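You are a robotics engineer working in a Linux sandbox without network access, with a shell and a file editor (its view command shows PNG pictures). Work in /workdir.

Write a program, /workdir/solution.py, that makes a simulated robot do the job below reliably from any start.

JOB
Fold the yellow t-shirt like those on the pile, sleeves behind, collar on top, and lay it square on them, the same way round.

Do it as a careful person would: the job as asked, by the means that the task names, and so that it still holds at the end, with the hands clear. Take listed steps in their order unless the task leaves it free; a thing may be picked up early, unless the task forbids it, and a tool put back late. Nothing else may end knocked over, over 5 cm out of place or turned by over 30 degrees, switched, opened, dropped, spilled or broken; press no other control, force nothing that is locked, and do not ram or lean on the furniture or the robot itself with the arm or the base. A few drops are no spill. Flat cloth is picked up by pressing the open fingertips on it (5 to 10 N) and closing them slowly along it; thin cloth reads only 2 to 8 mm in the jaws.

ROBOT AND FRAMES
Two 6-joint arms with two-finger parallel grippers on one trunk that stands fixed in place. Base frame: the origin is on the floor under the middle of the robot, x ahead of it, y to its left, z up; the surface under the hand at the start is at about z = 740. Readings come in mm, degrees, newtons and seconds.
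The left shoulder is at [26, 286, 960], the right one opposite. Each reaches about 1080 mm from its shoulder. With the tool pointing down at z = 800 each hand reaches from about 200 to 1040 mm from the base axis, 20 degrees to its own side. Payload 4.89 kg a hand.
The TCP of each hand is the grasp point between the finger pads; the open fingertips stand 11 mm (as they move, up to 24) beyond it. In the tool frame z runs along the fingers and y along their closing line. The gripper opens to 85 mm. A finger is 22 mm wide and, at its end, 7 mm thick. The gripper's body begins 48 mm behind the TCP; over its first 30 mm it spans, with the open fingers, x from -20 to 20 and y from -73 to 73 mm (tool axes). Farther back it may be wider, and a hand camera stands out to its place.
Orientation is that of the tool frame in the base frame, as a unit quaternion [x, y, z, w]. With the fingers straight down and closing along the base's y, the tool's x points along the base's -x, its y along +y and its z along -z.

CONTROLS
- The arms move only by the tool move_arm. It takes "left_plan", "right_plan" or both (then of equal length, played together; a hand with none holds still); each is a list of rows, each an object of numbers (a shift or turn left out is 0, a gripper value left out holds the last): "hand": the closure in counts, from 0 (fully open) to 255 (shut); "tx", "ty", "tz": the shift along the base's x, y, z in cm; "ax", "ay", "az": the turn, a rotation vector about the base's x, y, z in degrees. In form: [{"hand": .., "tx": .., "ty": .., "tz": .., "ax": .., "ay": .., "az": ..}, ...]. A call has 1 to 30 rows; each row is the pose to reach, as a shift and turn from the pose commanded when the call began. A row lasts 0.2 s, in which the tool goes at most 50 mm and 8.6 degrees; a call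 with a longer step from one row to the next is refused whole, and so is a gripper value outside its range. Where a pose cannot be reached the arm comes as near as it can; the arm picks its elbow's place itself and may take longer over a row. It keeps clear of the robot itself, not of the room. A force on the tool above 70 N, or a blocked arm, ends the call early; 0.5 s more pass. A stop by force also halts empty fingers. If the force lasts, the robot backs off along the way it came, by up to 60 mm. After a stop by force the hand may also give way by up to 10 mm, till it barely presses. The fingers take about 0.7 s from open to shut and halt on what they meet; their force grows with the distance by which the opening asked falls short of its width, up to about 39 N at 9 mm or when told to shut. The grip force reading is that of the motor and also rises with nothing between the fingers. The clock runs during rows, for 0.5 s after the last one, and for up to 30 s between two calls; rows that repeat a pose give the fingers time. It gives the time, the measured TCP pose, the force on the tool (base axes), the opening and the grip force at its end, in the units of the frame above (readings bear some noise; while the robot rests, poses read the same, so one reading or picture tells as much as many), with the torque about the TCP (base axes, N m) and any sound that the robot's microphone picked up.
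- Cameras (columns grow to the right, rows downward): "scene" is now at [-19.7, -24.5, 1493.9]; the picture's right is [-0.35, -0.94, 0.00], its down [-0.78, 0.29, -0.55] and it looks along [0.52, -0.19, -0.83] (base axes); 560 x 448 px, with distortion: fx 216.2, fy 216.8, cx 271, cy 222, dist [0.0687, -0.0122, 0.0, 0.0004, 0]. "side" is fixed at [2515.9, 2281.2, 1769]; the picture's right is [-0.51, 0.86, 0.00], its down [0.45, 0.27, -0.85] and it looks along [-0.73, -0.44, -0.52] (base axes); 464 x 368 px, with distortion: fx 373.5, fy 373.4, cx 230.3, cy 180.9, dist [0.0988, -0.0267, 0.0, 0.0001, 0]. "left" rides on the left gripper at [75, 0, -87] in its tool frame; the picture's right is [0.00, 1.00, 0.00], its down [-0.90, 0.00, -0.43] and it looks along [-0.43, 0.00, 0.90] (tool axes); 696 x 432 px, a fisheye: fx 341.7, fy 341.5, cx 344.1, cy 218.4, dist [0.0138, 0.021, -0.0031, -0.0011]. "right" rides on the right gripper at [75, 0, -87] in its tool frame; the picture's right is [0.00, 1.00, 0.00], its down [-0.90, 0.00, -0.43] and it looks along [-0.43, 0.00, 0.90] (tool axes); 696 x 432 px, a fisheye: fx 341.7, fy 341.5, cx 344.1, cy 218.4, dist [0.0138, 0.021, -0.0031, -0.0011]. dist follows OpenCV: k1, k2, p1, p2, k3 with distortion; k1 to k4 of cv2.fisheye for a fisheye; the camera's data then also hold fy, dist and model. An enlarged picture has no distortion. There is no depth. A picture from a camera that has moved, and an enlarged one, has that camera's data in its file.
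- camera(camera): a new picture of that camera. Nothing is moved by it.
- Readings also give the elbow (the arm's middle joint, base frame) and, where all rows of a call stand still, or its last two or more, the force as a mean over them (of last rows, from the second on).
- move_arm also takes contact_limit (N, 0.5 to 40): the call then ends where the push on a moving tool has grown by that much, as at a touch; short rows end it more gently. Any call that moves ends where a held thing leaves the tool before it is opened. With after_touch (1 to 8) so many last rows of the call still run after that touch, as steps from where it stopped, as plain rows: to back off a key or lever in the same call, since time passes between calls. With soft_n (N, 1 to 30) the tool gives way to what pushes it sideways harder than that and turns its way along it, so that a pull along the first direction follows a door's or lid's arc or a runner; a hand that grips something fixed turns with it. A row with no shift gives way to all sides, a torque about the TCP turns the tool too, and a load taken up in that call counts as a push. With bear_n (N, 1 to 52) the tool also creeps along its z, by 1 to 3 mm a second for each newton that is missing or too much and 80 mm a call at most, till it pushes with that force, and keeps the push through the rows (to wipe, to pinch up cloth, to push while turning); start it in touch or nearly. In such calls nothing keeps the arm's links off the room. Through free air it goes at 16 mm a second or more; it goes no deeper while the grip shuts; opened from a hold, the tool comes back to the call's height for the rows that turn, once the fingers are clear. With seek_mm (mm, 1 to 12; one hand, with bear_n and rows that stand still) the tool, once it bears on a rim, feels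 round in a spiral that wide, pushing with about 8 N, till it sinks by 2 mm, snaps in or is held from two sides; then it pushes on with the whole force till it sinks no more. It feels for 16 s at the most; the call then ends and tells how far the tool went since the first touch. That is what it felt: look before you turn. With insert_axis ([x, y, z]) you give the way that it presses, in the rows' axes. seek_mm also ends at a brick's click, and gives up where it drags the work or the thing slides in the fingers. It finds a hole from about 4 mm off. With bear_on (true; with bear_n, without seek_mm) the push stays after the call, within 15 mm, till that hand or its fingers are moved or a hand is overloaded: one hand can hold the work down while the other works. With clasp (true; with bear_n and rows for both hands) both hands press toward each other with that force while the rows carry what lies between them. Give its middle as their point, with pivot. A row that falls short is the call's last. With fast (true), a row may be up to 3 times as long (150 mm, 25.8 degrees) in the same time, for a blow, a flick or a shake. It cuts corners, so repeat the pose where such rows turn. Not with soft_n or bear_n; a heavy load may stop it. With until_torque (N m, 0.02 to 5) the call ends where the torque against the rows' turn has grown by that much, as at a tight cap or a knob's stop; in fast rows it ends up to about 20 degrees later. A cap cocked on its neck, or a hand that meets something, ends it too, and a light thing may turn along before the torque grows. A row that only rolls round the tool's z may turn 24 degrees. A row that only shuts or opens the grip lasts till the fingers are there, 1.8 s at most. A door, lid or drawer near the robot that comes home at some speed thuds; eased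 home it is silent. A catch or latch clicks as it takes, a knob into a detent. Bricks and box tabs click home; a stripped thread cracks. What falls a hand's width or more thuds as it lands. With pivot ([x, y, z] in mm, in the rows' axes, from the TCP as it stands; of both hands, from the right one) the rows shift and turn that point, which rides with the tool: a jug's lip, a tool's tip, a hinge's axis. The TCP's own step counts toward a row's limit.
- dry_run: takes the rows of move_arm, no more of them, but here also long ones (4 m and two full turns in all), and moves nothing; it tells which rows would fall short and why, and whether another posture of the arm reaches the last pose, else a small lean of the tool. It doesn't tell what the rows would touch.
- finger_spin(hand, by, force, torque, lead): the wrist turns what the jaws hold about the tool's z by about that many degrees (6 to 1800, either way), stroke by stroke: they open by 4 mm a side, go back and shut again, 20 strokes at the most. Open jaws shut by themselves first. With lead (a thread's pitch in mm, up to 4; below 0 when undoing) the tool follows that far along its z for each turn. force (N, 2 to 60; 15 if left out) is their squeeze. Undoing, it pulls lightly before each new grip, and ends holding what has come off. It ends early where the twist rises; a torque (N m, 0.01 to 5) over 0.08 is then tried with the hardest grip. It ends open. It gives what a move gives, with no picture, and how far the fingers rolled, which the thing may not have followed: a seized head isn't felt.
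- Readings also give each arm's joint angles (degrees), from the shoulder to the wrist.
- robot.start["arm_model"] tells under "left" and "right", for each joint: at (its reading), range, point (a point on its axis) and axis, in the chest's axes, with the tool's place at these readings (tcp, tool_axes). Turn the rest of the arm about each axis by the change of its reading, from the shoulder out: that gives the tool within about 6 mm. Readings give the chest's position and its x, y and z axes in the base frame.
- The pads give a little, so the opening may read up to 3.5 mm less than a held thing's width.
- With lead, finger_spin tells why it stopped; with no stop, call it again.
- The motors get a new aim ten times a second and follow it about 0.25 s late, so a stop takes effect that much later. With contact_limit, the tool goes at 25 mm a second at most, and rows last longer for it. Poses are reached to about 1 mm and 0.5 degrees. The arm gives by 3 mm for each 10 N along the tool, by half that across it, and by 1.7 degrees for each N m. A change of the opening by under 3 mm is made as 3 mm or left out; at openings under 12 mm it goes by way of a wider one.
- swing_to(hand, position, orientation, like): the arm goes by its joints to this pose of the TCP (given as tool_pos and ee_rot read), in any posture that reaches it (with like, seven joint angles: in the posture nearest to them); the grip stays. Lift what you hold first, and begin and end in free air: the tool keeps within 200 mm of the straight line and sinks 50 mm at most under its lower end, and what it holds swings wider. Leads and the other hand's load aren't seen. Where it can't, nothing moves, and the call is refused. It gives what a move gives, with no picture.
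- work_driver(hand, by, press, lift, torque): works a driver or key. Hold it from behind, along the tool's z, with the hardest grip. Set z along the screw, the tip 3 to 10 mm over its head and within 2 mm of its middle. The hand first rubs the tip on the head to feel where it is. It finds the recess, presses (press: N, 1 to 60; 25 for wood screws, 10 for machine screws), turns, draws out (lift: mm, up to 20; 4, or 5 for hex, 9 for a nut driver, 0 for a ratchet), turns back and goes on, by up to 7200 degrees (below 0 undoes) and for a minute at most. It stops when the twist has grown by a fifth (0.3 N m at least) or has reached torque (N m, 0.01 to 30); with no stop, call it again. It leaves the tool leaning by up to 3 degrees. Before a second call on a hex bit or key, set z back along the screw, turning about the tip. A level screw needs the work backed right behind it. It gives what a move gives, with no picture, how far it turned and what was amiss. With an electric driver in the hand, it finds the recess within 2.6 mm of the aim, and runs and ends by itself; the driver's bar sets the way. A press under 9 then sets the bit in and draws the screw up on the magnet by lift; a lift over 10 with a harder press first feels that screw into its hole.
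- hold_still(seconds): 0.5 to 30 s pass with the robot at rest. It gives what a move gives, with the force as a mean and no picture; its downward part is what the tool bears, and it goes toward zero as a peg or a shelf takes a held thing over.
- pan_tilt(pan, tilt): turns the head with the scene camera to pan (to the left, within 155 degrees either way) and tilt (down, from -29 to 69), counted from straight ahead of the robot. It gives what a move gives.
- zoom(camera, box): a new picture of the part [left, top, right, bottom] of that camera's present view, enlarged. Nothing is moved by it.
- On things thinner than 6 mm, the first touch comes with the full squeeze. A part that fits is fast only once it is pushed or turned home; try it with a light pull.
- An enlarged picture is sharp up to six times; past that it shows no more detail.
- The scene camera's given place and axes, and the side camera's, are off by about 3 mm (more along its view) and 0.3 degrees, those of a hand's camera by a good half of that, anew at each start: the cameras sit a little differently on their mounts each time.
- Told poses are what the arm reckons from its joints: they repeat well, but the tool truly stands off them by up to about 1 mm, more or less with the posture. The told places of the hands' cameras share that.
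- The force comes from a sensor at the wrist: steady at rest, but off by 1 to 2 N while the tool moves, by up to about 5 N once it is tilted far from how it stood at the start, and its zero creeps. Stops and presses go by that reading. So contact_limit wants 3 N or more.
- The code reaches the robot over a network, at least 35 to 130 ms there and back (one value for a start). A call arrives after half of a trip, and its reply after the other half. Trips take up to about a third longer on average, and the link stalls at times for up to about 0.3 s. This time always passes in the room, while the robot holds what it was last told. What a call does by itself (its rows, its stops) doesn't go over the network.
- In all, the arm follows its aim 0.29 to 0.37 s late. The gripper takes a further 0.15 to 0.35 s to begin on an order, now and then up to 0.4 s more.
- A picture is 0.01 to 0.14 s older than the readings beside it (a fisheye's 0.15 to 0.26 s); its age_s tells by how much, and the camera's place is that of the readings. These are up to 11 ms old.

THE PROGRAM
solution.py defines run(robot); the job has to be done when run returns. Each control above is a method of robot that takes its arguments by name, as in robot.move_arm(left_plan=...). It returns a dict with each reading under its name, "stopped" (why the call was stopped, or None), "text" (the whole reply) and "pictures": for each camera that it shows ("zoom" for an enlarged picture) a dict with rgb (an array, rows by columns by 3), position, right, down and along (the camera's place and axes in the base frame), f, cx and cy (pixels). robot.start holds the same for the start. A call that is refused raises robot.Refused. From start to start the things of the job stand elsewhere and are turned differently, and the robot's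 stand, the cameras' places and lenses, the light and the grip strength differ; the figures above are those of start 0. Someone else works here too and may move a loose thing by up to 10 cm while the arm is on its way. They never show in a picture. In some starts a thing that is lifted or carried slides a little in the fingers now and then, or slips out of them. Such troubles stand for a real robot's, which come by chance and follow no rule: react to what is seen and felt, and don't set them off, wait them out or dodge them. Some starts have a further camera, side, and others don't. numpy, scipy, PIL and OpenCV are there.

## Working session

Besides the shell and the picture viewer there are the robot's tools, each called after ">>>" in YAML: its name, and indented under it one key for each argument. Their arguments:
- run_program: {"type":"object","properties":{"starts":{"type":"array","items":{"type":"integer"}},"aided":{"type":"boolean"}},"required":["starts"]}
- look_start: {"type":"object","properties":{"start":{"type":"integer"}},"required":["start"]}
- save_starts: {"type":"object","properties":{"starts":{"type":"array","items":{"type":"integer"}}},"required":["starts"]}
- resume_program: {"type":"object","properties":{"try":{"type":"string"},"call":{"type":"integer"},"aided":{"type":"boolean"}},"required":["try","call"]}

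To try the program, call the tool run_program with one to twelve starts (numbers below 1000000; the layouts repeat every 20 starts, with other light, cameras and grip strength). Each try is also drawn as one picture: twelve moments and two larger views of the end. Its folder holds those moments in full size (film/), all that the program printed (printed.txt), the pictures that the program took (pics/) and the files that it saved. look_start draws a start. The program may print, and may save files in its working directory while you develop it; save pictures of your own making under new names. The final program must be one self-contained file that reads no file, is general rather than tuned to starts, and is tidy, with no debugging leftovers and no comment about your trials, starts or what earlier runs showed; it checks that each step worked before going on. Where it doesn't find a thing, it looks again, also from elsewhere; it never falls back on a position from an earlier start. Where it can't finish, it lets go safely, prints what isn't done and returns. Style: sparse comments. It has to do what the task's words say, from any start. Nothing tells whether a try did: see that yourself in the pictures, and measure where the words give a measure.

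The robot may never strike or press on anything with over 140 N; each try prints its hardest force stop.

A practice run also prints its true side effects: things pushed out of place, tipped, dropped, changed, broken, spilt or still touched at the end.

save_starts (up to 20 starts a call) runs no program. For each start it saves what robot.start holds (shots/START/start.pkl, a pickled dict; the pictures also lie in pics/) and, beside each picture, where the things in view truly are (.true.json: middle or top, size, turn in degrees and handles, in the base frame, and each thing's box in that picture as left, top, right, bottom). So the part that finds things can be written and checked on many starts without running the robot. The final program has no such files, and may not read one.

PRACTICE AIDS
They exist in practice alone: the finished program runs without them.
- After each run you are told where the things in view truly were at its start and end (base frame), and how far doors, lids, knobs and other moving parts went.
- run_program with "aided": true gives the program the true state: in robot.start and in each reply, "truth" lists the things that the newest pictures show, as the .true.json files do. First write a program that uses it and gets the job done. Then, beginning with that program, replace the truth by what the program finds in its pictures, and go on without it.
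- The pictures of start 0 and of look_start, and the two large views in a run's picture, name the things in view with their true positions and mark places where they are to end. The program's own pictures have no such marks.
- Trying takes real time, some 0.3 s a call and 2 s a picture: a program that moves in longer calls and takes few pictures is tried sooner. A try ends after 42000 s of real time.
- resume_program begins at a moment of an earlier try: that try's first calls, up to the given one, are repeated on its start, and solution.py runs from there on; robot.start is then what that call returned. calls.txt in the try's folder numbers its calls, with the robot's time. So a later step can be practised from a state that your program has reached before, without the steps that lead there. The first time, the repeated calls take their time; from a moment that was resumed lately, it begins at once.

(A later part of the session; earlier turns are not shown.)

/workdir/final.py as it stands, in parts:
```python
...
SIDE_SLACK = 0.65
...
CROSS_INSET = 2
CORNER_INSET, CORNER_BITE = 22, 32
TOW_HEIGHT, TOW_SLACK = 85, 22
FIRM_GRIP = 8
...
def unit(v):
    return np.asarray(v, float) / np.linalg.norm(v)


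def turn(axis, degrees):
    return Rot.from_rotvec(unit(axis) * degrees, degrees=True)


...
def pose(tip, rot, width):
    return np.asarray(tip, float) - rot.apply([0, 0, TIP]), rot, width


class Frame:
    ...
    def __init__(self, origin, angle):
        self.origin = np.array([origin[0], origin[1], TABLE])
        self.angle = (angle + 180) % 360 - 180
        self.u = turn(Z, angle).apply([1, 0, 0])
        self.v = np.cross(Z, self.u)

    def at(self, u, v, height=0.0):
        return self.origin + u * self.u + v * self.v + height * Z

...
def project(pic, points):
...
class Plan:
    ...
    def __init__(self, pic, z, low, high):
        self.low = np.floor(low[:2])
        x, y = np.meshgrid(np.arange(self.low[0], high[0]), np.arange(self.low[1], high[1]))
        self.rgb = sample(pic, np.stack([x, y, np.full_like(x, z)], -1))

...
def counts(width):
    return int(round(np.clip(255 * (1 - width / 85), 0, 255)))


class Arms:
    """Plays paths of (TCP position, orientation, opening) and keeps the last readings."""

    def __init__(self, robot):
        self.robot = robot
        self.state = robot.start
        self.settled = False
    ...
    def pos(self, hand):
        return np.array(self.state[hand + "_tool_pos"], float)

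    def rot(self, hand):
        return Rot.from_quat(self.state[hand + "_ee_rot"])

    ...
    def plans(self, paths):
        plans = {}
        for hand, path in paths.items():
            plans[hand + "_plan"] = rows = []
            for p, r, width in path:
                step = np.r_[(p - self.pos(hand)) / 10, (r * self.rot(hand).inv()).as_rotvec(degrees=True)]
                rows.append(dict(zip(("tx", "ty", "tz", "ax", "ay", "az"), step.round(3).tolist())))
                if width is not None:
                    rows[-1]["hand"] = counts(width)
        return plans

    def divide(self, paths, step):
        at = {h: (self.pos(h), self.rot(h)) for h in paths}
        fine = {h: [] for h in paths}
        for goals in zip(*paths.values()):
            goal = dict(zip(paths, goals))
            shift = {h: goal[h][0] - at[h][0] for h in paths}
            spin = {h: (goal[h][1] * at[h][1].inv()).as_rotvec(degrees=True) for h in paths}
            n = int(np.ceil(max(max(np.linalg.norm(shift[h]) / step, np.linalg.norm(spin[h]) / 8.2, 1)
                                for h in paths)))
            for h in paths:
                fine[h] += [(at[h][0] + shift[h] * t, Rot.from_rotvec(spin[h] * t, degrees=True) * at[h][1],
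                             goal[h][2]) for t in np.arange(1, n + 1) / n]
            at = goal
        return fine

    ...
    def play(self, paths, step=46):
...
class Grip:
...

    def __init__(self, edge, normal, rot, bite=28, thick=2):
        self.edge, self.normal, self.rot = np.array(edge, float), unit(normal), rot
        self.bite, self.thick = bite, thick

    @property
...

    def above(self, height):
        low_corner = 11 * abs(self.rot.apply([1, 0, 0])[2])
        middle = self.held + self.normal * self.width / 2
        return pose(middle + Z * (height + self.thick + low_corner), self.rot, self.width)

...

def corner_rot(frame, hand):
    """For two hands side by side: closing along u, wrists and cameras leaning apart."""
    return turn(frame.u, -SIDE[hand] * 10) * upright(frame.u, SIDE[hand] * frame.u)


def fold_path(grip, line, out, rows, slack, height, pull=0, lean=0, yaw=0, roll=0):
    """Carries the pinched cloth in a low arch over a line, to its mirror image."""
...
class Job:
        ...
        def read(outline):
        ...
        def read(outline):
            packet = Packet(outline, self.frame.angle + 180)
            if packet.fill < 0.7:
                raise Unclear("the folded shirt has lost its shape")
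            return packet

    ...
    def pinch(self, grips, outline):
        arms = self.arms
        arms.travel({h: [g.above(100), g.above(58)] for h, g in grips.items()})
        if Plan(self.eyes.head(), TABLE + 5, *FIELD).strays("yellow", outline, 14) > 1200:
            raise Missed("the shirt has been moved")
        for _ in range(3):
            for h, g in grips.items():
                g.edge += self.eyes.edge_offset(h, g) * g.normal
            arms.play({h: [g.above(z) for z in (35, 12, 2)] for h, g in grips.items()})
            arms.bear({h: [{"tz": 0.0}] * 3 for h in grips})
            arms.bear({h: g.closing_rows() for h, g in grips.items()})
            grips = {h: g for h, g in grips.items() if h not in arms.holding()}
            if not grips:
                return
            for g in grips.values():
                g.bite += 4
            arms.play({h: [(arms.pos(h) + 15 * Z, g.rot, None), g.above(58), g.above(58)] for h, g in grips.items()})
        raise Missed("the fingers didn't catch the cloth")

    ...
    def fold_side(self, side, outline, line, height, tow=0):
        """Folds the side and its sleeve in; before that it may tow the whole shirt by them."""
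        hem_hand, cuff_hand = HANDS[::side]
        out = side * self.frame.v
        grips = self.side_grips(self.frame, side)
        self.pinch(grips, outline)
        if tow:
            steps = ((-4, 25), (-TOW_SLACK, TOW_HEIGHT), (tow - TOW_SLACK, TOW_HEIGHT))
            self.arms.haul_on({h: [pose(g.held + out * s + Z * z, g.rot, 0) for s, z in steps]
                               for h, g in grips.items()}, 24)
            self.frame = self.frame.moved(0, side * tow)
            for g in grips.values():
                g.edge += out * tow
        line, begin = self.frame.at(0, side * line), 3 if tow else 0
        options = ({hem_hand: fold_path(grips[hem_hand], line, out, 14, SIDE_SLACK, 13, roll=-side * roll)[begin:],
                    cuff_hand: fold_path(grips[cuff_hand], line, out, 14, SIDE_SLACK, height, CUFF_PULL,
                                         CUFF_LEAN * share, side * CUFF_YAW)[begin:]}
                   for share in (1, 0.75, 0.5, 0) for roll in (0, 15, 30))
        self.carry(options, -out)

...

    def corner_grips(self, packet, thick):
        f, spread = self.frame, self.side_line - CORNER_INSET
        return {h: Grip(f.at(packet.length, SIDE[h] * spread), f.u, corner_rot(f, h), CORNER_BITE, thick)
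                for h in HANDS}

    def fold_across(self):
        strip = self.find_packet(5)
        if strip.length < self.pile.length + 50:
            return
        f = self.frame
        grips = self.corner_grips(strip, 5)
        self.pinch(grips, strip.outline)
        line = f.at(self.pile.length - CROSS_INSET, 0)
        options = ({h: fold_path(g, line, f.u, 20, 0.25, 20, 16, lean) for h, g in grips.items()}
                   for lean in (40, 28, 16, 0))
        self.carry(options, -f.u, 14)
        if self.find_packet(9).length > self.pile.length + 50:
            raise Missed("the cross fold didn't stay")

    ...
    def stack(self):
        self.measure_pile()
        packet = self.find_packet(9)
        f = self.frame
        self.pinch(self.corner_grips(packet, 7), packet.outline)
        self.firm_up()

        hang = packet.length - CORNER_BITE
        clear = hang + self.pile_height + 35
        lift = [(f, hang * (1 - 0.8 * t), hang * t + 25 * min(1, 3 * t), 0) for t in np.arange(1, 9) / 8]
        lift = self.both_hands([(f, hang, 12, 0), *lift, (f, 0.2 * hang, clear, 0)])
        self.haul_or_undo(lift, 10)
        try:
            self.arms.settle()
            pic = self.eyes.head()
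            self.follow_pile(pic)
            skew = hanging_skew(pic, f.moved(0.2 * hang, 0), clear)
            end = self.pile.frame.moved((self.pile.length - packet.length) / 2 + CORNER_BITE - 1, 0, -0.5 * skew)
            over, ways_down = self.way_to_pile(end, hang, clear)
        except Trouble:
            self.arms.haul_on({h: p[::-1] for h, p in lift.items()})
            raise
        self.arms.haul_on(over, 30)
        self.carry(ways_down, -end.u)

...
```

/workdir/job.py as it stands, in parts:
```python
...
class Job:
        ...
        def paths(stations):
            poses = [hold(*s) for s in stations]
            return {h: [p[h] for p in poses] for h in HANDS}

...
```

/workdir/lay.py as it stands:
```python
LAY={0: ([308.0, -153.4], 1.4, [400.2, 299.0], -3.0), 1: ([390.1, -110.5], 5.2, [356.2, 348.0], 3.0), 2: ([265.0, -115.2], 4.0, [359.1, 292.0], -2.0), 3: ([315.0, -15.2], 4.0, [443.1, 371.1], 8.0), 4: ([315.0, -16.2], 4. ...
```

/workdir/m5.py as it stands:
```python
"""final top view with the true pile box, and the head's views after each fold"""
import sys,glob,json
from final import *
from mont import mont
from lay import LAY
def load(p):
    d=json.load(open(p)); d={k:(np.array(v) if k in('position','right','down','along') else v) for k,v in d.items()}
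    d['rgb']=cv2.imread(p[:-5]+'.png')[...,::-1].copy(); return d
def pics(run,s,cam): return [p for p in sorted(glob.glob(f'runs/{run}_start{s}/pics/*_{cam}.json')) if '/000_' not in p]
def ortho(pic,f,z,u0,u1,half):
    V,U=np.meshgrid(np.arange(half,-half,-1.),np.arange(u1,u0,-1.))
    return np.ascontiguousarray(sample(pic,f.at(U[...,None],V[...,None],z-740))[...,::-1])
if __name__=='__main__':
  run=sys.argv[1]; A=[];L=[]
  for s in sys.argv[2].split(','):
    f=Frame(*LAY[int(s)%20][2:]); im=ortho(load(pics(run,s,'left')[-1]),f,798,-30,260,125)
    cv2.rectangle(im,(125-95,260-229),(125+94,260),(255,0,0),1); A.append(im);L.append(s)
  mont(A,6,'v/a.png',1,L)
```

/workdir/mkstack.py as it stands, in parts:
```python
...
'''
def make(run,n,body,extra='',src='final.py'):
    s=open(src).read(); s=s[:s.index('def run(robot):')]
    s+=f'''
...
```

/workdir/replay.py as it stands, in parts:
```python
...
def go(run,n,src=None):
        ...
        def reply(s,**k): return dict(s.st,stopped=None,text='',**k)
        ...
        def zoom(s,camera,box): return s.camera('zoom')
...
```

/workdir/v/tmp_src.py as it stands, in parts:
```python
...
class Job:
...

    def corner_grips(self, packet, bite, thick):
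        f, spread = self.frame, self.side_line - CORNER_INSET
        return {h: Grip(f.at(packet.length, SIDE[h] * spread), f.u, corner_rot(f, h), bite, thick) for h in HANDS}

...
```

View /workdir/v/a.png

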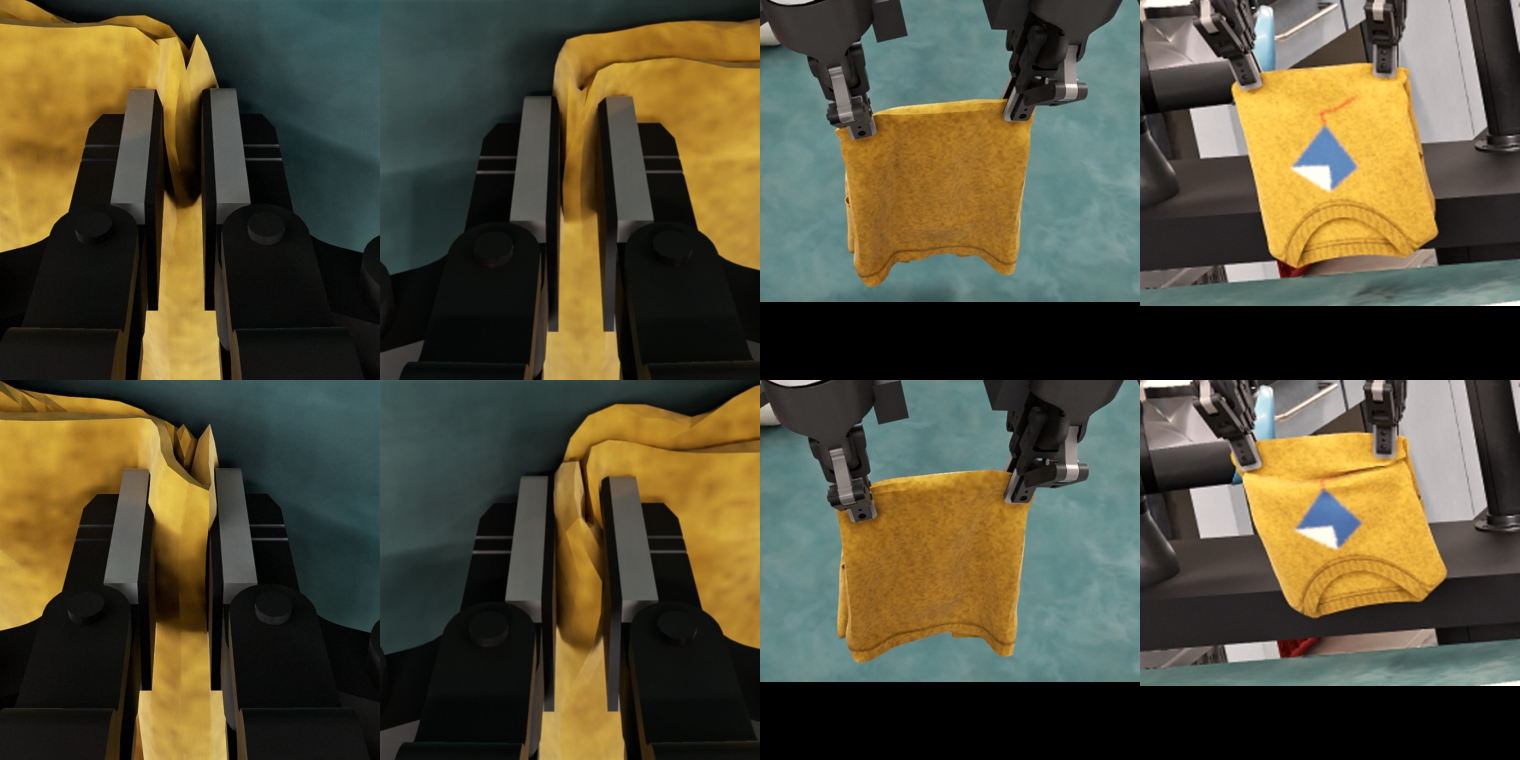

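```bash
cd /workdir && python3 - <<'E'
s=open('final.py').read()
def rep(a,b,n=1):
    global s
    assert s.count(a)==n,(a,s.count(a)); s=s.replace(a,b)
rep('''CORNER_INSET, CORNER_BITE = 22, 32
''','''HEM_TAPER = 8
CORNER_INSET = 22
HEM_BITE = 32
FOLD_BITE = 22  # short of the sleeves, which would hold one layer askew
''')
rep('''    return int(round(np.clip(255 * (1 - width / 85), 0, 255)))
''','''    return int(round(np.clip(255 * (1 - width / 85), 0, 255)))


def row_to(goal, position, rot):
    p, r, width = goal
    step = np.r_[(p - position) / 10, (r * rot.inv()).as_rotvec(degrees=True)]
    row = dict(zip(("tx", "ty", "tz", "ax", "ay", "az"), step.round(3).tolist()))
    return row if width is None else dict(row, hand=counts(width))
''')
a=s.index('        plans = {}\n'); b=s.index('    def divide')
s=s[:a]+'''        return {h + "_plan": [row_to(goal, self.pos(h), self.rot(h)) for goal in path] for h, path in paths.items()}

'''+s[b:]
rep('''    def __init__(self, edge, normal, rot, bite=28, thick=2):
        self.edge, self.normal, self.rot = np.array(edge, float), unit(normal), rot
        self.bite, self.thick = bite, thick
''','''    def __init__(self, edge, normal, rot, bite=28, thick=2, step=0):
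        self.edge, self.normal, self.rot = np.array(edge, float), unit(normal), rot
        self.bite, self.thick, self.step = bite, thick, step
''')
a=s.index('    def above(self, height):'); b=s.index('def corner_rot')
s=s[:a]+'''    def at(self, width, height):
        """The inner finger over its place; the hand leans to keep the outer one `step` lower."""
        lean = turn(np.cross(Z, self.normal), np.degrees(np.arcsin(self.step / (max(width, 12) + 7))))
        low_corner = 11 * abs(self.rot.apply([1, 0, 0])[2])
        middle = self.held + lean.apply(self.normal) * max(width, 4) / 2
        return pose(middle + Z * (height + self.thick + low_corner), lean * self.rot, width)

    def above(self, height):
        return self.at(self.width, height)

    def closing_rows(self):
        """Shuts slowly, with the inner finger kept where it is."""
        widths = [*np.linspace(self.width, 13, 5)[1:], 0, 0, 0]
        return [row_to(self.at(width, 0), *self.above(0)[:2]) for width in widths]


'''+s[b:]
rep('''            arms.play({h: [(arms.pos(h) + 15 * Z, g.rot, None), g.above(58), g.above(58)] for h, g in grips.items()})
''','''            arms.play({h: [(arms.pos(h) + 15 * Z, arms.rot(h), None), g.above(58), g.above(58)]
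                       for h, g in grips.items()})
''')
rep('''fold_path(grips[hem_hand], line, out, 14, SIDE_SLACK, 13, roll=-side * roll)[begin:],''',
    '''fold_path(grips[hem_hand], line, out, 14, SIDE_SLACK, 13, -HEM_TAPER,
                                        roll=-side * roll)[begin:],''')
rep('''    def corner_grips(self, packet, thick):''','''    def corner_grips(self, packet, bite, thick):''')
rep('''corner_rot(f, h), CORNER_BITE, thick)''','''corner_rot(f, h), bite, thick, thick)''')
rep('''self.corner_grips(strip, 5)''','''self.corner_grips(strip, HEM_BITE, 4)''')
rep('''self.corner_grips(packet, 7)''','''self.corner_grips(packet, FOLD_BITE, 7)''')
rep('CORNER_BITE','FOLD_BITE',2)
open('final.py','w').write(s)
E
grep -n "def fold_path" -A 14 final.py; grep -n "CUFF_PULL" final.py
```

```text
537:def fold_path(grip, line, out, rows, slack, height, pull=0, lean=0, yaw=0, roll=0):
538-    """Carries the pinched cloth in a low arch over a line, to its mirror image."""
539-    reach = (grip.held - line) @ out
540-    foot = grip.held - reach * out
541-    path = []
542-    for t in np.arange(1, rows + 1) / rows:
543-        s = 1 - 2 * t
544-        rise = reach * (np.hypot(1, slack) - np.hypot(s, slack)) + height * min(1, 4 * t)
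545-        rot = turn(out, roll * t) * turn(Z, yaw * t) * grip.rot
546-        rot = turn(np.cross(out, Z), lean * max(0, (t - 0.3) / 0.7)) * rot
547-        path.append(pose(foot + out * (reach * s + pull * t) + Z * rise, rot, 0))
548-    return path
549-
550-
551-def way_out(p, rot, away):
23:CUFF_PULL = 14
767:                    cuff_hand: fold_path(grips[cuff_hand], line, out, 14, SIDE_SLACK, height, CUFF_PULL,
```

```bash
cd /workdir && python3 -c "
import pickle;d=pickle.load(open('shots/0/start.pkl','rb'));print(d.keys())"; python3 -c "
import json,glob;p=glob.glob('shots/0/pics/*scene*true.json')[0];print(json.dumps(json.load(open(p)))[:900])"
cat > mktruth.py <<'E'
"""solution.py = final.py + a log of grips and (aided) of the true state, and a side view of the hanging packet"""
import sys
s=open(sys.argv[1] if len(sys.argv)>1 else 'final.py').read()
s+='''
import sys,json
_note=Arms.note
def note(self,reply):
    r=_note(self,reply)
    names=[]; fr=sys._getframe(1)
    while fr: names.append(fr.f_code.co_name); fr=fr.f_back
    t=[x for x in reply.get("truth") or [] if "yellow" in json.dumps(x)[:80]]
    d={k:v for k,v in reply.items() if k=="clock" or k.endswith(("tool_pos","ee_rot","grip_width","_force"))}
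    with open("log.txt","a") as f: print(json.dumps(dict(d,names=names[:6],truth=t)),file=f)
    return r
Arms.note=note
_follow=Job.follow_pile
def follow(self,pic):
    f,r=self.frame,self.arms.robot
    try:
        col,row=project(r.start["pictures"]["side"],[f.at(u,v,z) for u in (0,90) for v in (-120,120) for z in (50,340)])
        r.zoom(camera="side",box=[int(col.min()),int(row.min()),int(col.max()),int(row.max())])
    except Exception as e: pass
    return _follow(self,pic)
Job.follow_pile=follow
'''
open('solution.py','w').write(s)
E
cat > m18.py <<'E'
import replay,sys
for n in sys.argv[2].split(','): replay.go(sys.argv[1],n,'final.py')
E
python3 m18.py 072 713,700; python3 mktruth.py; python3 -m py_compile solution.py
```

```text
dict_keys(['stopped', 'text', 'clock', 'left_tool_pos', 'left_ee_rot', 'left_force', 'left_wrist_torque', 'left_grip_width', 'left_gripper_force', 'left_joint angles', 'left_elbow', 'right_tool_pos', 'right_ee_rot', 'right_force', 'right_wrist_torque', 'right_grip_width', 'right_gripper_force', 'right_joint angles', 'right_elbow', 'chest position', 'chest axes', 'head pan, tilt', 'pictures', 'arm_model'])
{"time_s": 0.0, "things": [{"name": "yellow t-shirt", "centre": [528.0, -148.0, 742.0], "corners": [[407.0, 101.0, 743.0], [420.0, -403.0, 743.0], [763.0, -309.0, 742.0], [755.0, 24.0, 742.0]], "top_z": 749.0, "own_corners": [[755.0, 24.0, 742.0], [763.0, -309.0, 742.0], [420.0, -403.0, 743.0], [407.0, 101.0, 743.0]], "lies_open": 1.0, "neck": [325.0, -153.0, 742.0], "box": [198, 166, 320, 260]}, {"name": "jam jar", "centre": [543.0, -509.0, 773.0], "size": [56.0, 56.0, 66.0], "yaw": -90.0, "tilt": 0, "foot_top_z": [740.0, 806.0], "box": [323, 174, 337, 191]}, {"name": "folded t-shirt", "centre": [514.0, 293.0, 771.0], "size": [189.0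, 229.0, 21.0], "yaw": -93.0, "tilt": 0, "foot_top_z": [761.0, 782.0], "box": [112, 216, 168, 275]}, {"name": "folded t-shirt", "centre": [524.0, 293.0, 750.0], "size": [189.0, 229.0, 21.0], "yaw": -95.0, "tilt": 0, "foot_top_z": [738.0, 762.0], "box": [114, 
713 {off: [-4,2,-2,3,-8,-5,-9,-5],pile: (-3,-2,1.1,39),side: [80,84],pk: (229,167,0.93),skew: (-1.9),mid: [-3,4,8],w: [163,175,178],v: (-86,104),u: (-8,226)} 
700 {off: [1,1,-2,3,0,1,-4,-2],pile: (-4,0,1.2,41),side: [79,82],pk: (233,169,0.91),skew: (0.4),mid: [-1,2,-2],w: [165,183,184],v: (-97,99),u: (-1,233)} 
```

>>> run_program:
  starts: [713,705,708,704,718,509,414,711,700,702,616,617]
  aided: true

```text
start 713: the program ran to its end; ended at 172 s after 160 calls; force stops 0; side effects: none; picture: runs/078_start713/film.png
truly, at the start (base frame, mm): yellow t-shirt middle [589.0, -147.0, 742.0], its own corners (two of the hem, then the upper outer ends) [[804.0, 40.0, 742.0], [835.0, -292.0, 742.0], [498.0, -409.0, 743.0], [451.0, 93.0, 743.0]], the middle of its top edge [387.0, -166.0, 742.0], 100% lying open; folded t-shirt middle [499.0, 282.0, 771.0], turned -87.0 degrees; folded t-shirt middle [510.0, 287.0, 750.0], turned -90.0 degrees; jam jar middle [593.0, -509.0, 773.0], turned -90.0 degrees; jam jar middle [514.0, -552.0, 773.0], turned -90.0 degrees; jam jar middle [593.0, -595.0, 773.0], turned -90.0 degrees; washing basket middle [840.0, 265.0, 777.0], turned -88.0 degrees; jar clip middle [438.0, -514.0, 760.0], turned -84.0 degrees; jam jar middle [514.0, -638.0, 773.0], turned -90.0 degrees
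truly, at the end (base frame, mm): yellow t-shirt middle [486.0, 278.0, 794.0], its own corners (two of the hem, then the upper outer ends) [[582.0, 299.0, 792.0], [584.0, 241.0, 796.0], [530.0, 335.0, 791.0], [538.0, 223.0, 798.0]], the middle of its top edge [597.0, 285.0, 784.0], 26% lying open; folded t-shirt middle [499.0, 282.0, 771.0], turned -87.0 degrees; folded t-shirt middle [510.0, 287.0, 750.0], turned -90.0 degrees; jam jar middle [593.0, -509.0, 773.0], turned -90.0 degrees; jam jar middle [514.0, -552.0, 773.0], turned -90.0 degrees; jar clip middle [438.0, -514.0, 760.0], turned -84.0 degrees; washing basket middle [840.0, 265.0, 777.0], turned -88.0 degrees; jam jar middle [593.0, -595.0, 773.0], turned -90.0 degrees; jam jar middle [514.0, -638.0, 773.0], turned -90.0 degrees; jar clip middle [438.0, -610.0, 760.0], turned -94.0 degrees; jar clip middle [359.0, -562.0, 760.0], turned -97.0 degrees; jam jar middle [593.0, -681.0, 773.0], turned -90.0 degrees
The shirt measures 224 x 177 mm, the pile 219 x 177 mm; edges within 8 mm, turned by -1 degrees.

start 705: the program ran to its end; ended at 184 s after 154 calls; force stops 0; side effects: none; picture: runs/078_start705/film.png
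truly, at the start (base frame, mm): yellow t-shirt middle [540.0, 2.0, 742.0], its own corners (two of the hem, then the upper outer ends) [[758.0, 185.0, 742.0], [783.0, -147.0, 742.0], [444.0, -259.0, 743.0], [407.0, 245.0, 743.0]], the middle of its top edge [338.0, -14.0, 742.0], 100% lying open; jam jar middle [593.0, -359.0, 773.0], turned -90.0 degrees; folded t-shirt middle [546.0, 440.0, 771.0], turned -88.0 degrees; jam jar middle [514.0, -402.0, 773.0], turned -90.0 degrees; jam jar middle [593.0, -445.0, 773.0], turned -90.0 degrees; folded t-shirt middle [556.0, 444.0, 750.0], turned -91.0 degrees; jar clip middle [438.0, -364.0, 760.0], turned -84.0 degrees; jam jar middle [514.0, -488.0, 773.0], turned -90.0 degrees; jam jar middle [593.0, -531.0, 773.0], turned -90.0 degrees; jar clip middle [438.0, -460.0, 760.0], turned -94.0 degrees; jar clip middle [359.0, -412.0, 760.0], turned -97.0 degrees; washing basket middle [840.0, 415.0, 777.0], turned -88.0 degrees; jar clip middle [438.0, -556.0, 760.0], turned -81.0 degrees; jar clip middle [359.0, -508.0, 760.0], turned -87.0 degrees
truly, at the end (base frame, mm): yellow t-shirt middle [534.0, 436.0, 795.0], its own corners (two of the hem, then the upper outer ends) [[627.0, 484.0, 792.0], [628.0, 394.0, 788.0], [588.0, 470.0, 796.0], [581.0, 384.0, 801.0]], the middle of its top edge [643.0, 437.0, 783.0], 27% lying open; jam jar middle [593.0, -359.0, 773.0], turned -90.0 degrees; jam jar middle [514.0, -402.0, 773.0], turned -90.0 degrees; jam jar middle [593.0, -445.0, 773.0], turned -90.0 degrees; folded t-shirt middle [546.0, 440.0, 771.0], turned -88.0 degrees; folded t-shirt middle [556.0, 444.0, 750.0], turned -91.0 degrees; jam jar middle [514.0, -488.0, 773.0], turned -90.0 degrees; jar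 clip middle [438.0, -364.0, 760.0], turned -84.0 degrees; jam jar middle [593.0, -531.0, 773.0], turned -90.0 degrees; jar clip middle [438.0, -460.0, 760.0], turned -94.0 degrees; jar clip middle [359.0, -412.0, 760.0], turned -97.0 degrees; washing basket middle [840.0, 415.0, 777.0], turned -88.0 degrees; jar clip middle [438.0, -556.0, 760.0], turned -81.0 degrees; jar clip middle [359.0, -508.0, 760.0], turned -87.0 degrees
The shirt measures 222 x 183 mm, the pile 217 x 176 mm; edges within 15 mm, turned by -2 degrees.

start 708: the program ran to its end; ended at 178 s after 153 calls; force stops 0; side effects: none; picture: runs/078_start708/film.png
truly, at the start (base frame, mm): yellow t-shirt middle [534.0, -50.0, 742.0], its own corners (two of the hem, then the upper outer ends) [[753.0, 132.0, 742.0], [777.0, -200.0, 742.0], [437.0, -310.0, 743.0], [402.0, 193.0, 743.0]], the middle of its top edge [332.0, -65.0, 742.0], 100% lying open; folded t-shirt middle [573.0, 309.0, 771.0], turned -88.0 degrees; folded t-shirt middle [583.0, 314.0, 750.0], turned -91.0 degrees; jam jar middle [593.0, -459.0, 773.0], turned -90.0 degrees; washing basket middle [840.0, 315.0, 777.0], turned -88.0 degrees; jam jar middle [514.0, -502.0, 773.0], turned -90.0 degrees; jar clip middle [438.0, -464.0, 760.0], turned -84.0 degrees; jam jar middle [593.0, -545.0, 773.0], turned -90.0 degrees; jam jar middle [514.0, -588.0, 773.0], turned -90.0 degrees; jar clip middle [359.0, -512.0, 760.0], turned -97.0 degrees; jar clip middle [438.0, -560.0, 760.0], turned -94.0 degrees
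truly, at the end (base frame, mm): yellow t-shirt middle [564.0, 316.0, 794.0], its own corners (two of the hem, then the upper outer ends) [[664.0, 357.0, 788.0], [669.0, 289.0, 789.0], [617.0, 369.0, 798.0], [602.0, 260.0, 791.0]], the middle of its top edge [672.0, 334.0, 786.0], 26% lying open; folded t-shirt middle [573.0, 309.0, 771.0], turned -88.0 degrees; folded t-shirt middle [583.0, 314.0, 750.0], turned -91.0 degrees; jam jar middle [593.0, -459.0, 773.0], turned -90.0 degrees; jam jar middle [514.0, -502.0, 773.0], turned -90.0 degrees; jam jar middle [593.0, -545.0, 773.0], turned -90.0 degrees; jar clip middle [438.0, -464.0, 760.0], turned -84.0 degrees; washing basket middle [840.0, 315.0, 777.0], turned -88.0 degrees; jam jar middle [514.0, -588.0, 773.0], turned -90.0 degrees; jar clip middle [438.0, -560.0, 760.0], turned -94.0 degrees; jam jar middle [593.0, -631.0, 773.0], turned -90.0 degrees; jar clip middle [359.0, -512.0, 760.0], turned -97.0 degrees; jar clip middle [438.0, -656.0, 760.0], turned -81.0 degrees; jar clip middle [359.0, -608.0, 760.0], turned -87.0 degrees
The shirt measures 230 x 180 mm, the pile 218 x 177 mm; edges within 15 mm, turned by 2 degrees.

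start 704: the program ran to its end; ended at 180 s after 157 calls; force stops 0; side effects: none; picture: runs/078_start704/film.png
truly, at the start (base frame, mm): yellow t-shirt middle [534.0, 0.0, 742.0], its own corners (two of the hem, then the upper outer ends) [[753.0, 182.0, 742.0], [777.0, -150.0, 742.0], [437.0, -260.0, 743.0], [402.0, 243.0, 743.0]], the middle of its top edge [332.0, -14.0, 742.0], 100% lying open; jam jar middle [593.0, -409.0, 773.0], turned -90.0 degrees; jam jar middle [514.0, -452.0, 773.0], turned -90.0 degrees; jar clip middle [438.0, -414.0, 760.0], turned -84.0 degrees; folded t-shirt middle [528.0, 377.0, 771.0], turned -82.0 degrees; jam jar middle [593.0, -495.0, 773.0], turned -90.0 degrees; folded t-shirt middle [540.0, 387.0, 750.0], turned -85.0 degrees; jam jar middle [514.0, -538.0, 773.0], turned -90.0 degrees; jar clip middle [438.0, -510.0, 760.0], turned -94.0 degrees; jar clip middle [359.0, -462.0, 760.0], turned -97.0 degrees; jam jar middle [593.0, -581.0, 773.0], turned -90.0 degrees; jar clip middle [359.0, -558.0, 760.0], turned -87.0 degrees; jar clip middle [438.0, -606.0, 760.0], turned -81.0 degrees; washing basket middle [840.0, 365.0, 777.0], turned -88.0 degrees
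truly, at the end (base frame, mm): yellow t-shirt middle [512.0, 376.0, 794.0], its own corners (two of the hem, then the upper outer ends) [[601.0, 408.0, 789.0], [607.0, 342.0, 788.0], [568.0, 435.0, 797.0], [555.0, 322.0, 791.0]], the middle of its top edge [626.0, 402.0, 783.0], 27% lying open; jam jar middle [593.0, -409.0, 773.0], turned -90.0 degrees; folded t-shirt middle [528.0, 377.0, 771.0], turned -82.0 degrees; folded t-shirt middle [540.0, 387.0, 750.0], turned -85.0 degrees; jam jar middle [514.0, -452.0, 773.0], turned -90.0 degrees; jam jar middle [593.0, -495.0, 773.0], turned -90.0 degrees; jar clip middle [438.0, -414.0, 760.0], turned -84.0 degrees; jam jar middle [514.0, -538.0, 773.0], turned -90.0 degrees; jam jar middle [593.0, -581.0, 773.0], turned -90.0 degrees; jar clip middle [438.0, -510.0, 760.0], turned -94.0 degrees; washing basket middle [840.0, 365.0, 777.0], turned -88.0 degrees; jar clip middle [359.0, -462.0, 760.0], turned -97.0 degrees; jar clip middle [438.0, -606.0, 760.0], turned -81.0 degrees; jar clip middle [359.0, -558.0, 760.0], turned -87.0 degrees
The shirt measures 235 x 171 mm, the pile 219 x 177 mm; edges within 11 mm, turned by -2 degrees.

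start 718: the program ran to its end; ended at 170 s after 153 calls; force stops 0; side effects: none; picture: runs/078_start718/film.png
truly, at the start (base frame, mm): yellow t-shirt middle [534.0, 50.0, 742.0], its own corners (two of the hem, then the upper outer ends) [[753.0, 232.0, 742.0], [777.0, -100.0, 742.0], [437.0, -210.0, 743.0], [402.0, 293.0, 743.0]], the middle of its top edge [332.0, 35.0, 742.0], 100% lying open; folded t-shirt middle [514.0, 406.0, 771.0], turned -79.0 degrees; folded t-shirt middle [525.0, 419.0, 750.0], turned -81.0 degrees; washing basket middle [840.0, 415.0, 777.0], turned -88.0 degrees; jam jar middle [593.0, -359.0, 773.0], turned -90.0 degrees; jam jar middle [514.0, -402.0, 773.0], turned -90.0 degrees; jam jar middle [593.0, -445.0, 773.0], turned -90.0 degrees; jar clip middle [438.0, -364.0, 760.0], turned -84.0 degrees; jam jar middle [514.0, -488.0, 773.0], turned -90.0 degrees; jam jar middle [593.0, -531.0, 773.0], turned -90.0 degrees; jar clip middle [438.0, -460.0, 760.0], turned -94.0 degrees
truly, at the end (base frame, mm): yellow t-shirt middle [501.0, 401.0, 794.0], its own corners (two of the hem, then the upper outer ends) [[587.0, 432.0, 794.0], [595.0, 397.0, 788.0], [568.0, 451.0, 798.0], [554.0, 363.0, 791.0]], the middle of its top edge [611.0, 430.0, 783.0], 28% lying open; jam jar middle [593.0, -359.0, 773.0], turned -90.0 degrees; jam jar middle [514.0, -402.0, 773.0], turned -90.0 degrees; jam jar middle [593.0, -445.0, 773.0], turned -90.0 degrees; folded t-shirt middle [514.0, 406.0, 771.0], turned -79.0 degrees; folded t-shirt middle [524.0, 419.0, 750.0], turned -81.0 degrees; jar clip middle [438.0, -364.0, 760.0], turned -84.0 degrees; jam jar middle [514.0, -488.0, 773.0], turned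 -90.0 degrees; jam jar middle [593.0, -531.0, 773.0], turned -90.0 degrees; jar clip middle [438.0, -460.0, 760.0], turned -94.0 degrees; jar clip middle [359.0, -412.0, 760.0], turned -97.0 degrees; washing basket middle [840.0, 415.0, 777.0], turned -88.0 degrees; jar clip middle [438.0, -556.0, 760.0], turned -81.0 degrees; jar clip middle [359.0, -508.0, 760.0], turned -87.0 degrees
The shirt measures 231 x 182 mm, the pile 219 x 176 mm; edges within 12 mm, turned by -3 degrees.

start 509: the program ran to its end; ended at 174 s after 148 calls; force stops 0; side effects: none; picture: runs/078_start509/film.png
truly, at the start (base frame, mm): yellow t-shirt middle [634.0, 0.0, 742.0], its own corners (two of the hem, then the upper outer ends) [[853.0, 182.0, 742.0], [877.0, -150.0, 742.0], [537.0, -260.0, 743.0], [502.0, 243.0, 743.0]], the middle of its top edge [432.0, -15.0, 742.0], 100% lying open; jar clip middle [538.0, -414.0, 760.0], turned -84.0 degrees; jam jar middle [693.0, -409.0, 773.0], turned -90.0 degrees; jam jar middle [614.0, -452.0, 773.0], turned -90.0 degrees; folded t-shirt middle [623.0, 394.0, 771.0], turned -88.0 degrees; folded t-shirt middle [634.0, 399.0, 750.0], turned -90.0 degrees; jar clip middle [459.0, -462.0, 760.0], turned -97.0 degrees; jam jar middle [693.0, -495.0, 773.0], turned -90.0 degrees; jar clip middle [538.0, -510.0, 760.0], turned -94.0 degrees; jam jar middle [614.0, -538.0, 773.0], turned -90.0 degrees; jar clip middle [459.0, -558.0, 760.0], turned -87.0 degrees; jam jar middle [693.0, -581.0, 773.0], turned -90.0 degrees; jar clip middle [538.0, -606.0, 760.0], turned -81.0 degrees
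truly, at the end (base frame, mm): yellow t-shirt middle [614.0, 395.0, 794.0], its own corners (two of the hem, then the upper outer ends) [[706.0, 432.0, 787.0], [713.0, 349.0, 789.0], [667.0, 439.0, 797.0], [665.0, 345.0, 795.0]], the middle of its top edge [727.0, 402.0, 783.0], 27% lying open; folded t-shirt middle [623.0, 394.0, 771.0], turned -88.0 degrees; jam jar middle [693.0, -409.0, 773.0], turned -90.0 degrees; jam jar middle [614.0, -452.0, 773.0], turned -90.0 degrees; jar clip middle [538.0, -414.0, 760.0], turned -84.0 degrees; folded t-shirt middle [634.0, 399.0, 750.0], turned -90.0 degrees; jam jar middle [693.0, -495.0, 773.0], turned -90.0 degrees; jar clip middle [538.0, -510.0, 760.0], turned -94.0 degrees; jar clip middle [459.0, -462.0, 760.0], turned -97.0 degrees; jam jar middle [614.0, -538.0, 773.0], turned -90.0 degrees; jam jar middle [693.0, -581.0, 773.0], turned -90.0 degrees; jar clip middle [459.0, -558.0, 760.0], turned -87.0 degrees; jar clip middle [538.0, -606.0, 760.0], turned -81.0 degrees; washing basket middle [940.0, 365.0, 777.0], turned -88.0 degrees
The shirt measures 230 x 180 mm, the pile 220 x 178 mm; edges within 5 mm, turned by -3 degrees.

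start 414: the program ran to its end; ended at 188 s after 154 calls; force stops 0; side effects: none; picture: runs/078_start414/film.png
truly, at the start (base frame, mm): yellow t-shirt middle [568.0, 45.0, 742.0], its own corners (two of the hem, then the upper outer ends) [[768.0, 248.0, 742.0], [824.0, -80.0, 742.0], [497.0, -223.0, 743.0], [412.0, 275.0, 743.0]], the middle of its top edge [368.0, 11.0, 742.0], 100% lying open; folded t-shirt middle [528.0, 469.0, 771.0], turned -86.0 degrees; folded t-shirt middle [541.0, 476.0, 750.0], turned -88.0 degrees; jam jar middle [643.0, -309.0, 773.0], turned -90.0 degrees; jar clip middle [488.0, -313.0, 760.0], turned -84.0 degrees; washing basket middle [890.0, 465.0, 777.0], turned -88.0 degrees; jam jar middle [564.0, -352.0, 773.0], turned -90.0 degrees; jar clip middle [409.0, -362.0, 760.0], turned -97.0 degrees; jam jar middle [643.0, -395.0, 773.0], turned -90.0 degrees; jar clip middle [488.0, -410.0, 760.0], turned -94.0 degrees; jam jar middle [564.0, -438.0, 773.0], turned -90.0 degrees
truly, at the end (base frame, mm): yellow t-shirt middle [513.0, 470.0, 794.0], its own corners (two of the hem, then the upper outer ends) [[607.0, 500.0, 792.0], [612.0, 427.0, 787.0], [575.0, 513.0, 801.0], [557.0, 421.0, 791.0]], the middle of its top edge [622.0, 495.0, 785.0], 27% lying open; jam jar middle [564.0, -352.0, 773.0], turned -90.0 degrees; jam jar middle [643.0, -309.0, 773.0], turned -90.0 degrees; jam jar middle [643.0, -395.0, 773.0], turned -90.0 degrees; jam jar middle [564.0, -438.0, 773.0], turned -90.0 degrees; jar clip middle [488.0, -313.0, 760.0], turned -84.0 degrees; jar clip middle [488.0, -410.0, 760.0], turned -94.0 degrees; jam jar middle [643.0, -481.0, 773.0], turned -90.0 degrees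; folded t-shirt middle [528.0, 469.0, 771.0], turned -86.0 degrees; folded t-shirt middle [541.0, 476.0, 750.0], turned -88.0 degrees; jar clip middle [409.0, -362.0, 760.0], turned -97.0 degrees; jar clip middle [488.0, -506.0, 760.0], turned -81.0 degrees; jar clip middle [409.0, -458.0, 760.0], turned -87.0 degrees; washing basket middle [890.0, 465.0, 777.0], turned -88.0 degrees; cooker rack middle [520.0, -680.0, 761.0], turned -90.0 degrees; leaflet middle [819.0, -680.0, 873.0], turned -90.0 degrees
The shirt measures 226 x 180 mm, the pile 218 x 177 mm; edges within 12 mm, turned by 1 degrees.

start 711: the program ran to its end; ended at 181 s after 160 calls; force stops 0; side effects: none; picture: runs/078_start711/film.png
truly, at the start (base frame, mm): yellow t-shirt middle [555.0, -61.0, 742.0], its own corners (two of the hem, then the upper outer ends) [[754.0, 143.0, 742.0], [812.0, -185.0, 742.0], [486.0, -329.0, 743.0], [398.0, 167.0, 743.0]], the middle of its top edge [355.0, -96.0, 742.0], 100% lying open; folded t-shirt middle [465.0, 363.0, 771.0], turned -84.0 degrees; folded t-shirt middle [477.0, 372.0, 750.0], turned -86.0 degrees; jam jar middle [593.0, -409.0, 773.0], turned -90.0 degrees; jar clip middle [438.0, -414.0, 760.0], turned -84.0 degrees; jam jar middle [514.0, -452.0, 773.0], turned -90.0 degrees; washing basket middle [840.0, 365.0, 777.0], turned -88.0 degrees; jam jar middle [593.0, -495.0, 773.0], turned -90.0 degrees; jar clip middle [359.0, -462.0, 760.0], turned -97.0 degrees; jar clip middle [438.0, -510.0, 760.0], turned -94.0 degrees; jam jar middle [514.0, -538.0, 773.0], turned -90.0 degrees
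truly, at the end (base frame, mm): yellow t-shirt middle [448.0, 372.0, 793.0], its own corners (two of the hem, then the upper outer ends) [[541.0, 421.0, 787.0], [549.0, 338.0, 789.0], [490.0, 427.0, 791.0], [516.0, 337.0, 799.0]], the middle of its top edge [559.0, 390.0, 783.0], 27% lying open; jam jar middle [593.0, -409.0, 773.0], turned -90.0 degrees; folded t-shirt middle [465.0, 363.0, 771.0], turned -84.0 degrees; jam jar middle [514.0, -452.0, 773.0], turned -90.0 degrees; jam jar middle [593.0, -495.0, 773.0], turned -90.0 degrees; folded t-shirt middle [477.0, 372.0, 750.0], turned -86.0 degrees; jar clip middle [438.0, -414.0, 760.0], turned -84.0 degrees; jam jar middle [514.0, -538.0, 773.0], turned -90.0 degrees; jam jar middle [593.0, -581.0, 773.0], turned -90.0 degrees; jar clip middle [438.0, -510.0, 760.0], turned -94.0 degrees; washing basket middle [840.0, 365.0, 777.0], turned -88.0 degrees; jar clip middle [359.0, -462.0, 760.0], turned -97.0 degrees; jar clip middle [438.0, -606.0, 760.0], turned -81.0 degrees; jar clip middle [359.0, -558.0, 760.0], turned -87.0 degrees
The shirt measures 225 x 180 mm, the pile 218 x 177 mm; edges within 23 mm, turned by 1 degrees.

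start 700: the program ran to its end; ended at 196 s after 159 calls; force stops 0; side effects: none; picture: runs/078_start700/film.png
truly, at the start (base frame, mm): yellow t-shirt middle [528.0, -148.0, 742.0], its own corners (two of the hem, then the upper outer ends) [[755.0, 24.0, 742.0], [763.0, -309.0, 742.0], [420.0, -403.0, 743.0], [407.0, 101.0, 743.0]], the middle of its top edge [325.0, -153.0, 742.0], 100% lying open; jam jar middle [543.0, -509.0, 773.0], turned -90.0 degrees; jam jar middle [464.0, -552.0, 773.0], turned -90.0 degrees; jar clip middle [388.0, -514.0, 760.0], turned -84.0 degrees; jam jar middle [543.0, -595.0, 773.0], turned -90.0 degrees; washing basket middle [790.0, 265.0, 777.0], turned -88.0 degrees; folded t-shirt middle [514.0, 293.0, 771.0], turned -93.0 degrees; jam jar middle [464.0, -638.0, 773.0], turned -90.0 degrees; jar clip middle [388.0, -610.0, 760.0], turned -94.0 degrees; folded t-shirt middle [524.0, 293.0, 750.0], turned -95.0 degrees; jar clip middle [309.0, -562.0, 760.0], turned -97.0 degrees; jam jar middle [543.0, -681.0, 773.0], turned -90.0 degrees; jar clip middle [309.0, -658.0, 760.0], turned -87.0 degrees; jar clip middle [388.0, -706.0, 760.0], turned -81.0 degrees
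truly, at the end (base frame, mm): yellow t-shirt middle [513.0, 299.0, 793.0], its own corners (two of the hem, then the upper outer ends) [[595.0, 398.0, 767.0], [595.0, 265.0, 790.0], [550.0, 332.0, 794.0], [604.0, 323.0, 783.0]], the middle of its top edge [627.0, 269.0, 782.0], 31% lying open; folded t-shirt middle [514.0, 293.0, 771.0], turned -93.0 degrees; folded t-shirt middle [524.0, 293.0, 750.0], turned -95.0 degrees; jam jar middle [543.0, -509.0, 773.0], turned -90.0 degrees; washing basket middle [790.0, 265.0, 777.0], turned -88.0 degrees; jam jar middle [464.0, -552.0, 773.0], turned -90.0 degrees; jam jar middle [543.0, -595.0, 773.0], turned -90.0 degrees; jar clip middle [388.0, -514.0, 760.0], turned -84.0 degrees; jam jar middle [464.0, -638.0, 773.0], turned -90.0 degrees; jam jar middle [543.0, -681.0, 773.0], turned -90.0 degrees; jar clip middle [388.0, -610.0, 760.0], turned -94.0 degrees; jar clip middle [309.0, -562.0, 760.0], turned -97.0 degrees
The shirt measures 242 x 201 mm, the pile 219 x 177 mm; edges within 32 mm, turned by 4 degrees.
Stopped: the shirt lies off the pile's edges. Not done: laying it square on the pile.

start 702: the program ran to its end; ended at 174 s after 155 calls; force stops 0; side effects: none; picture: runs/078_start702/film.png
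truly, at the start (base frame, mm): yellow t-shirt middle [484.0, -100.0, 742.0], its own corners (two of the hem, then the upper outer ends) [[703.0, 82.0, 742.0], [727.0, -250.0, 742.0], [387.0, -360.0, 743.0], [352.0, 143.0, 743.0]], the middle of its top edge [282.0, -115.0, 742.0], 100% lying open; folded t-shirt middle [473.0, 288.0, 771.0], turned -92.0 degrees; jam jar middle [543.0, -509.0, 773.0], turned -90.0 degrees; folded t-shirt middle [483.0, 288.0, 750.0], turned -95.0 degrees; washing basket middle [790.0, 265.0, 777.0], turned -88.0 degrees; jam jar middle [543.0, -595.0, 773.0], turned -90.0 degrees; jam jar middle [464.0, -552.0, 773.0], turned -90.0 degrees; jar clip middle [388.0, -514.0, 760.0], turned -84.0 degrees; jam jar middle [464.0, -638.0, 773.0], turned -90.0 degrees; jam jar middle [543.0, -681.0, 773.0], turned -90.0 degrees; jar clip middle [388.0, -610.0, 760.0], turned -94.0 degrees; jar clip middle [309.0, -562.0, 760.0], turned -97.0 degrees
truly, at the end (base frame, mm): yellow t-shirt middle [455.0, 292.0, 793.0], its own corners (two of the hem, then the upper outer ends) [[561.0, 315.0, 787.0], [557.0, 260.0, 792.0], [492.0, 356.0, 795.0], [495.0, 237.0, 793.0]], the middle of its top edge [564.0, 292.0, 787.0], 25% lying open; folded t-shirt middle [473.0, 288.0, 771.0], turned -92.0 degrees; folded t-shirt middle [483.0, 288.0, 750.0], turned -95.0 degrees; jam jar middle [543.0, -509.0, 773.0], turned -90.0 degrees; washing basket middle [790.0, 265.0, 777.0], turned -88.0 degrees; jam jar middle [464.0, -552.0, 773.0], turned -90.0 degrees; jam jar middle [543.0, -595.0, 773.0], turned -90.0 degrees; jar clip middle [388.0, -514.0, 760.0], turned -84.0 degrees; jam jar middle [464.0, -638.0, 773.0], turned -90.0 degrees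; jam jar middle [543.0, -681.0, 773.0], turned -90.0 degrees; jar clip middle [388.0, -610.0, 760.0], turned -94.0 degrees; jar clip middle [309.0, -562.0, 760.0], turned -97.0 degrees
The shirt measures 222 x 175 mm, the pile 219 x 177 mm; edges within 10 mm, turned by 2 degrees.

start 616: the program ran to its end; ended at 200 s after 156 calls; force stops 0; side effects: none; picture: runs/078_start616/film.png
truly, at the start (base frame, mm): yellow t-shirt middle [645.0, -53.0, 742.0], its own corners (two of the hem, then the upper outer ends) [[876.0, 114.0, 742.0], [877.0, -219.0, 742.0], [531.0, -306.0, 743.0], [530.0, 199.0, 743.0]], the middle of its top edge [442.0, -53.0, 742.0], 100% lying open; folded t-shirt middle [659.0, 362.0, 771.0], turned -94.0 degrees; folded t-shirt middle [669.0, 361.0, 750.0], turned -97.0 degrees; jam jar middle [693.0, -409.0, 773.0], turned -90.0 degrees; jar clip middle [538.0, -414.0, 760.0], turned -84.0 degrees; jam jar middle [614.0, -452.0, 773.0], turned -90.0 degrees; jam jar middle [693.0, -495.0, 773.0], turned -90.0 degrees; jar clip middle [459.0, -462.0, 760.0], turned -97.0 degrees; jar clip middle [538.0, -510.0, 760.0], turned -94.0 degrees; jam jar middle [614.0, -538.0, 773.0], turned -90.0 degrees
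truly, at the end (base frame, mm): yellow t-shirt middle [648.0, 366.0, 793.0], its own corners (two of the hem, then the upper outer ends) [[753.0, 423.0, 790.0], [740.0, 305.0, 788.0], [700.0, 412.0, 795.0], [698.0, 321.0, 790.0]], the middle of its top edge [760.0, 357.0, 783.0], 28% lying open; folded t-shirt middle [659.0, 362.0, 771.0], turned -94.0 degrees; jam jar middle [693.0, -409.0, 773.0], turned -90.0 degrees; jam jar middle [614.0, -452.0, 773.0], turned -90.0 degrees; jar clip middle [538.0, -414.0, 760.0], turned -84.0 degrees; folded t-shirt middle [669.0, 361.0, 750.0], turned -97.0 degrees; jam jar middle [693.0, -495.0, 773.0], turned -90.0 degrees; jar clip middle [538.0, -510.0, 760.0], turned -94.0 degrees; jar clip middle [459.0, -462.0, 760.0], turned -97.0 degrees; jam jar middle [614.0, -538.0, 773.0], turned -90.0 degrees; jam jar middle [693.0, -581.0, 773.0], turned -90.0 degrees; jar clip middle [459.0, -558.0, 760.0], turned -87.0 degrees; jar clip middle [538.0, -606.0, 760.0], turned -81.0 degrees; washing basket middle [940.0, 365.0, 777.0], turned -88.0 degrees
The shirt measures 227 x 182 mm, the pile 219 x 178 mm; edges within 11 mm, turned by 0 degrees.

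start 617: the program ran to its end; ended at 178 s after 151 calls; force stops 0; side effects: none; picture: runs/078_start617/film.png
truly, at the start (base frame, mm): yellow t-shirt middle [559.0, 63.0, 742.0], its own corners (two of the hem, then the upper outer ends) [[778.0, 245.0, 742.0], [802.0, -87.0, 742.0], [462.0, -197.0, 742.0], [427.0, 306.0, 742.0]], the middle of its top edge [357.0, 48.0, 742.0], 100% lying open; jam jar middle [593.0, -309.0, 773.0], turned -90.0 degrees; folded t-shirt middle [516.0, 494.0, 771.0], turned -87.0 degrees; jam jar middle [514.0, -352.0, 773.0], turned -90.0 degrees; jar clip middle [438.0, -314.0, 760.0], turned -84.0 degrees; folded t-shirt middle [527.0, 499.0, 750.0], turned -90.0 degrees; jam jar middle [593.0, -395.0, 773.0], turned -90.0 degrees; jar clip middle [359.0, -362.0, 760.0], turned -97.0 degrees; jar clip middle [438.0, -410.0, 760.0], turned -94.0 degrees; jam jar middle [514.0, -438.0, 773.0], turned -90.0 degrees; washing basket middle [840.0, 465.0, 777.0], turned -88.0 degrees; jam jar middle [593.0, -481.0, 773.0], turned -90.0 degrees; jar clip middle [359.0, -458.0, 760.0], turned -87.0 degrees; jar clip middle [438.0, -506.0, 760.0], turned -81.0 degrees
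truly, at the end (base frame, mm): yellow t-shirt middle [506.0, 499.0, 795.0], its own corners (two of the hem, then the upper outer ends) [[585.0, 571.0, 797.0], [585.0, 453.0, 790.0], [558.0, 548.0, 800.0], [576.0, 478.0, 786.0]], the middle of its top edge [616.0, 501.0, 783.0], 28% lying open; jam jar middle [593.0, -309.0, 773.0], turned -90.0 degrees; jam jar middle [593.0, -395.0, 773.0], turned -90.0 degrees; jam jar middle [514.0, -352.0, 773.0], turned -90.0 degrees; jam jar middle [514.0, -438.0, 773.0], turned -90.0 degrees; jam jar middle [593.0, -481.0, 773.0], turned -90.0 degrees; jar clip middle [438.0, -314.0, 760.0], turned -84.0 degrees; folded t-shirt middle [516.0, 494.0, 771.0], turned -87.0 degrees; jar clip middle [438.0, -410.0, 760.0], turned -94.0 degrees; folded t-shirt middle [527.0, 499.0, 750.0], turned -90.0 degrees; jar clip middle [438.0, -506.0, 760.0], turned -81.0 degrees; jar clip middle [359.0, -362.0, 760.0], turned -97.0 degrees; jar clip middle [359.0, -458.0, 760.0], turned -87.0 degrees; washing basket middle [840.0, 465.0, 777.0], turned -88.0 degrees; leaflet middle [769.0, -680.0, 873.0], turned -90.0 degrees
The shirt measures 228 x 188 mm, the pile 219 x 177 mm; edges within 20 mm, turned by 2 degrees.
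```

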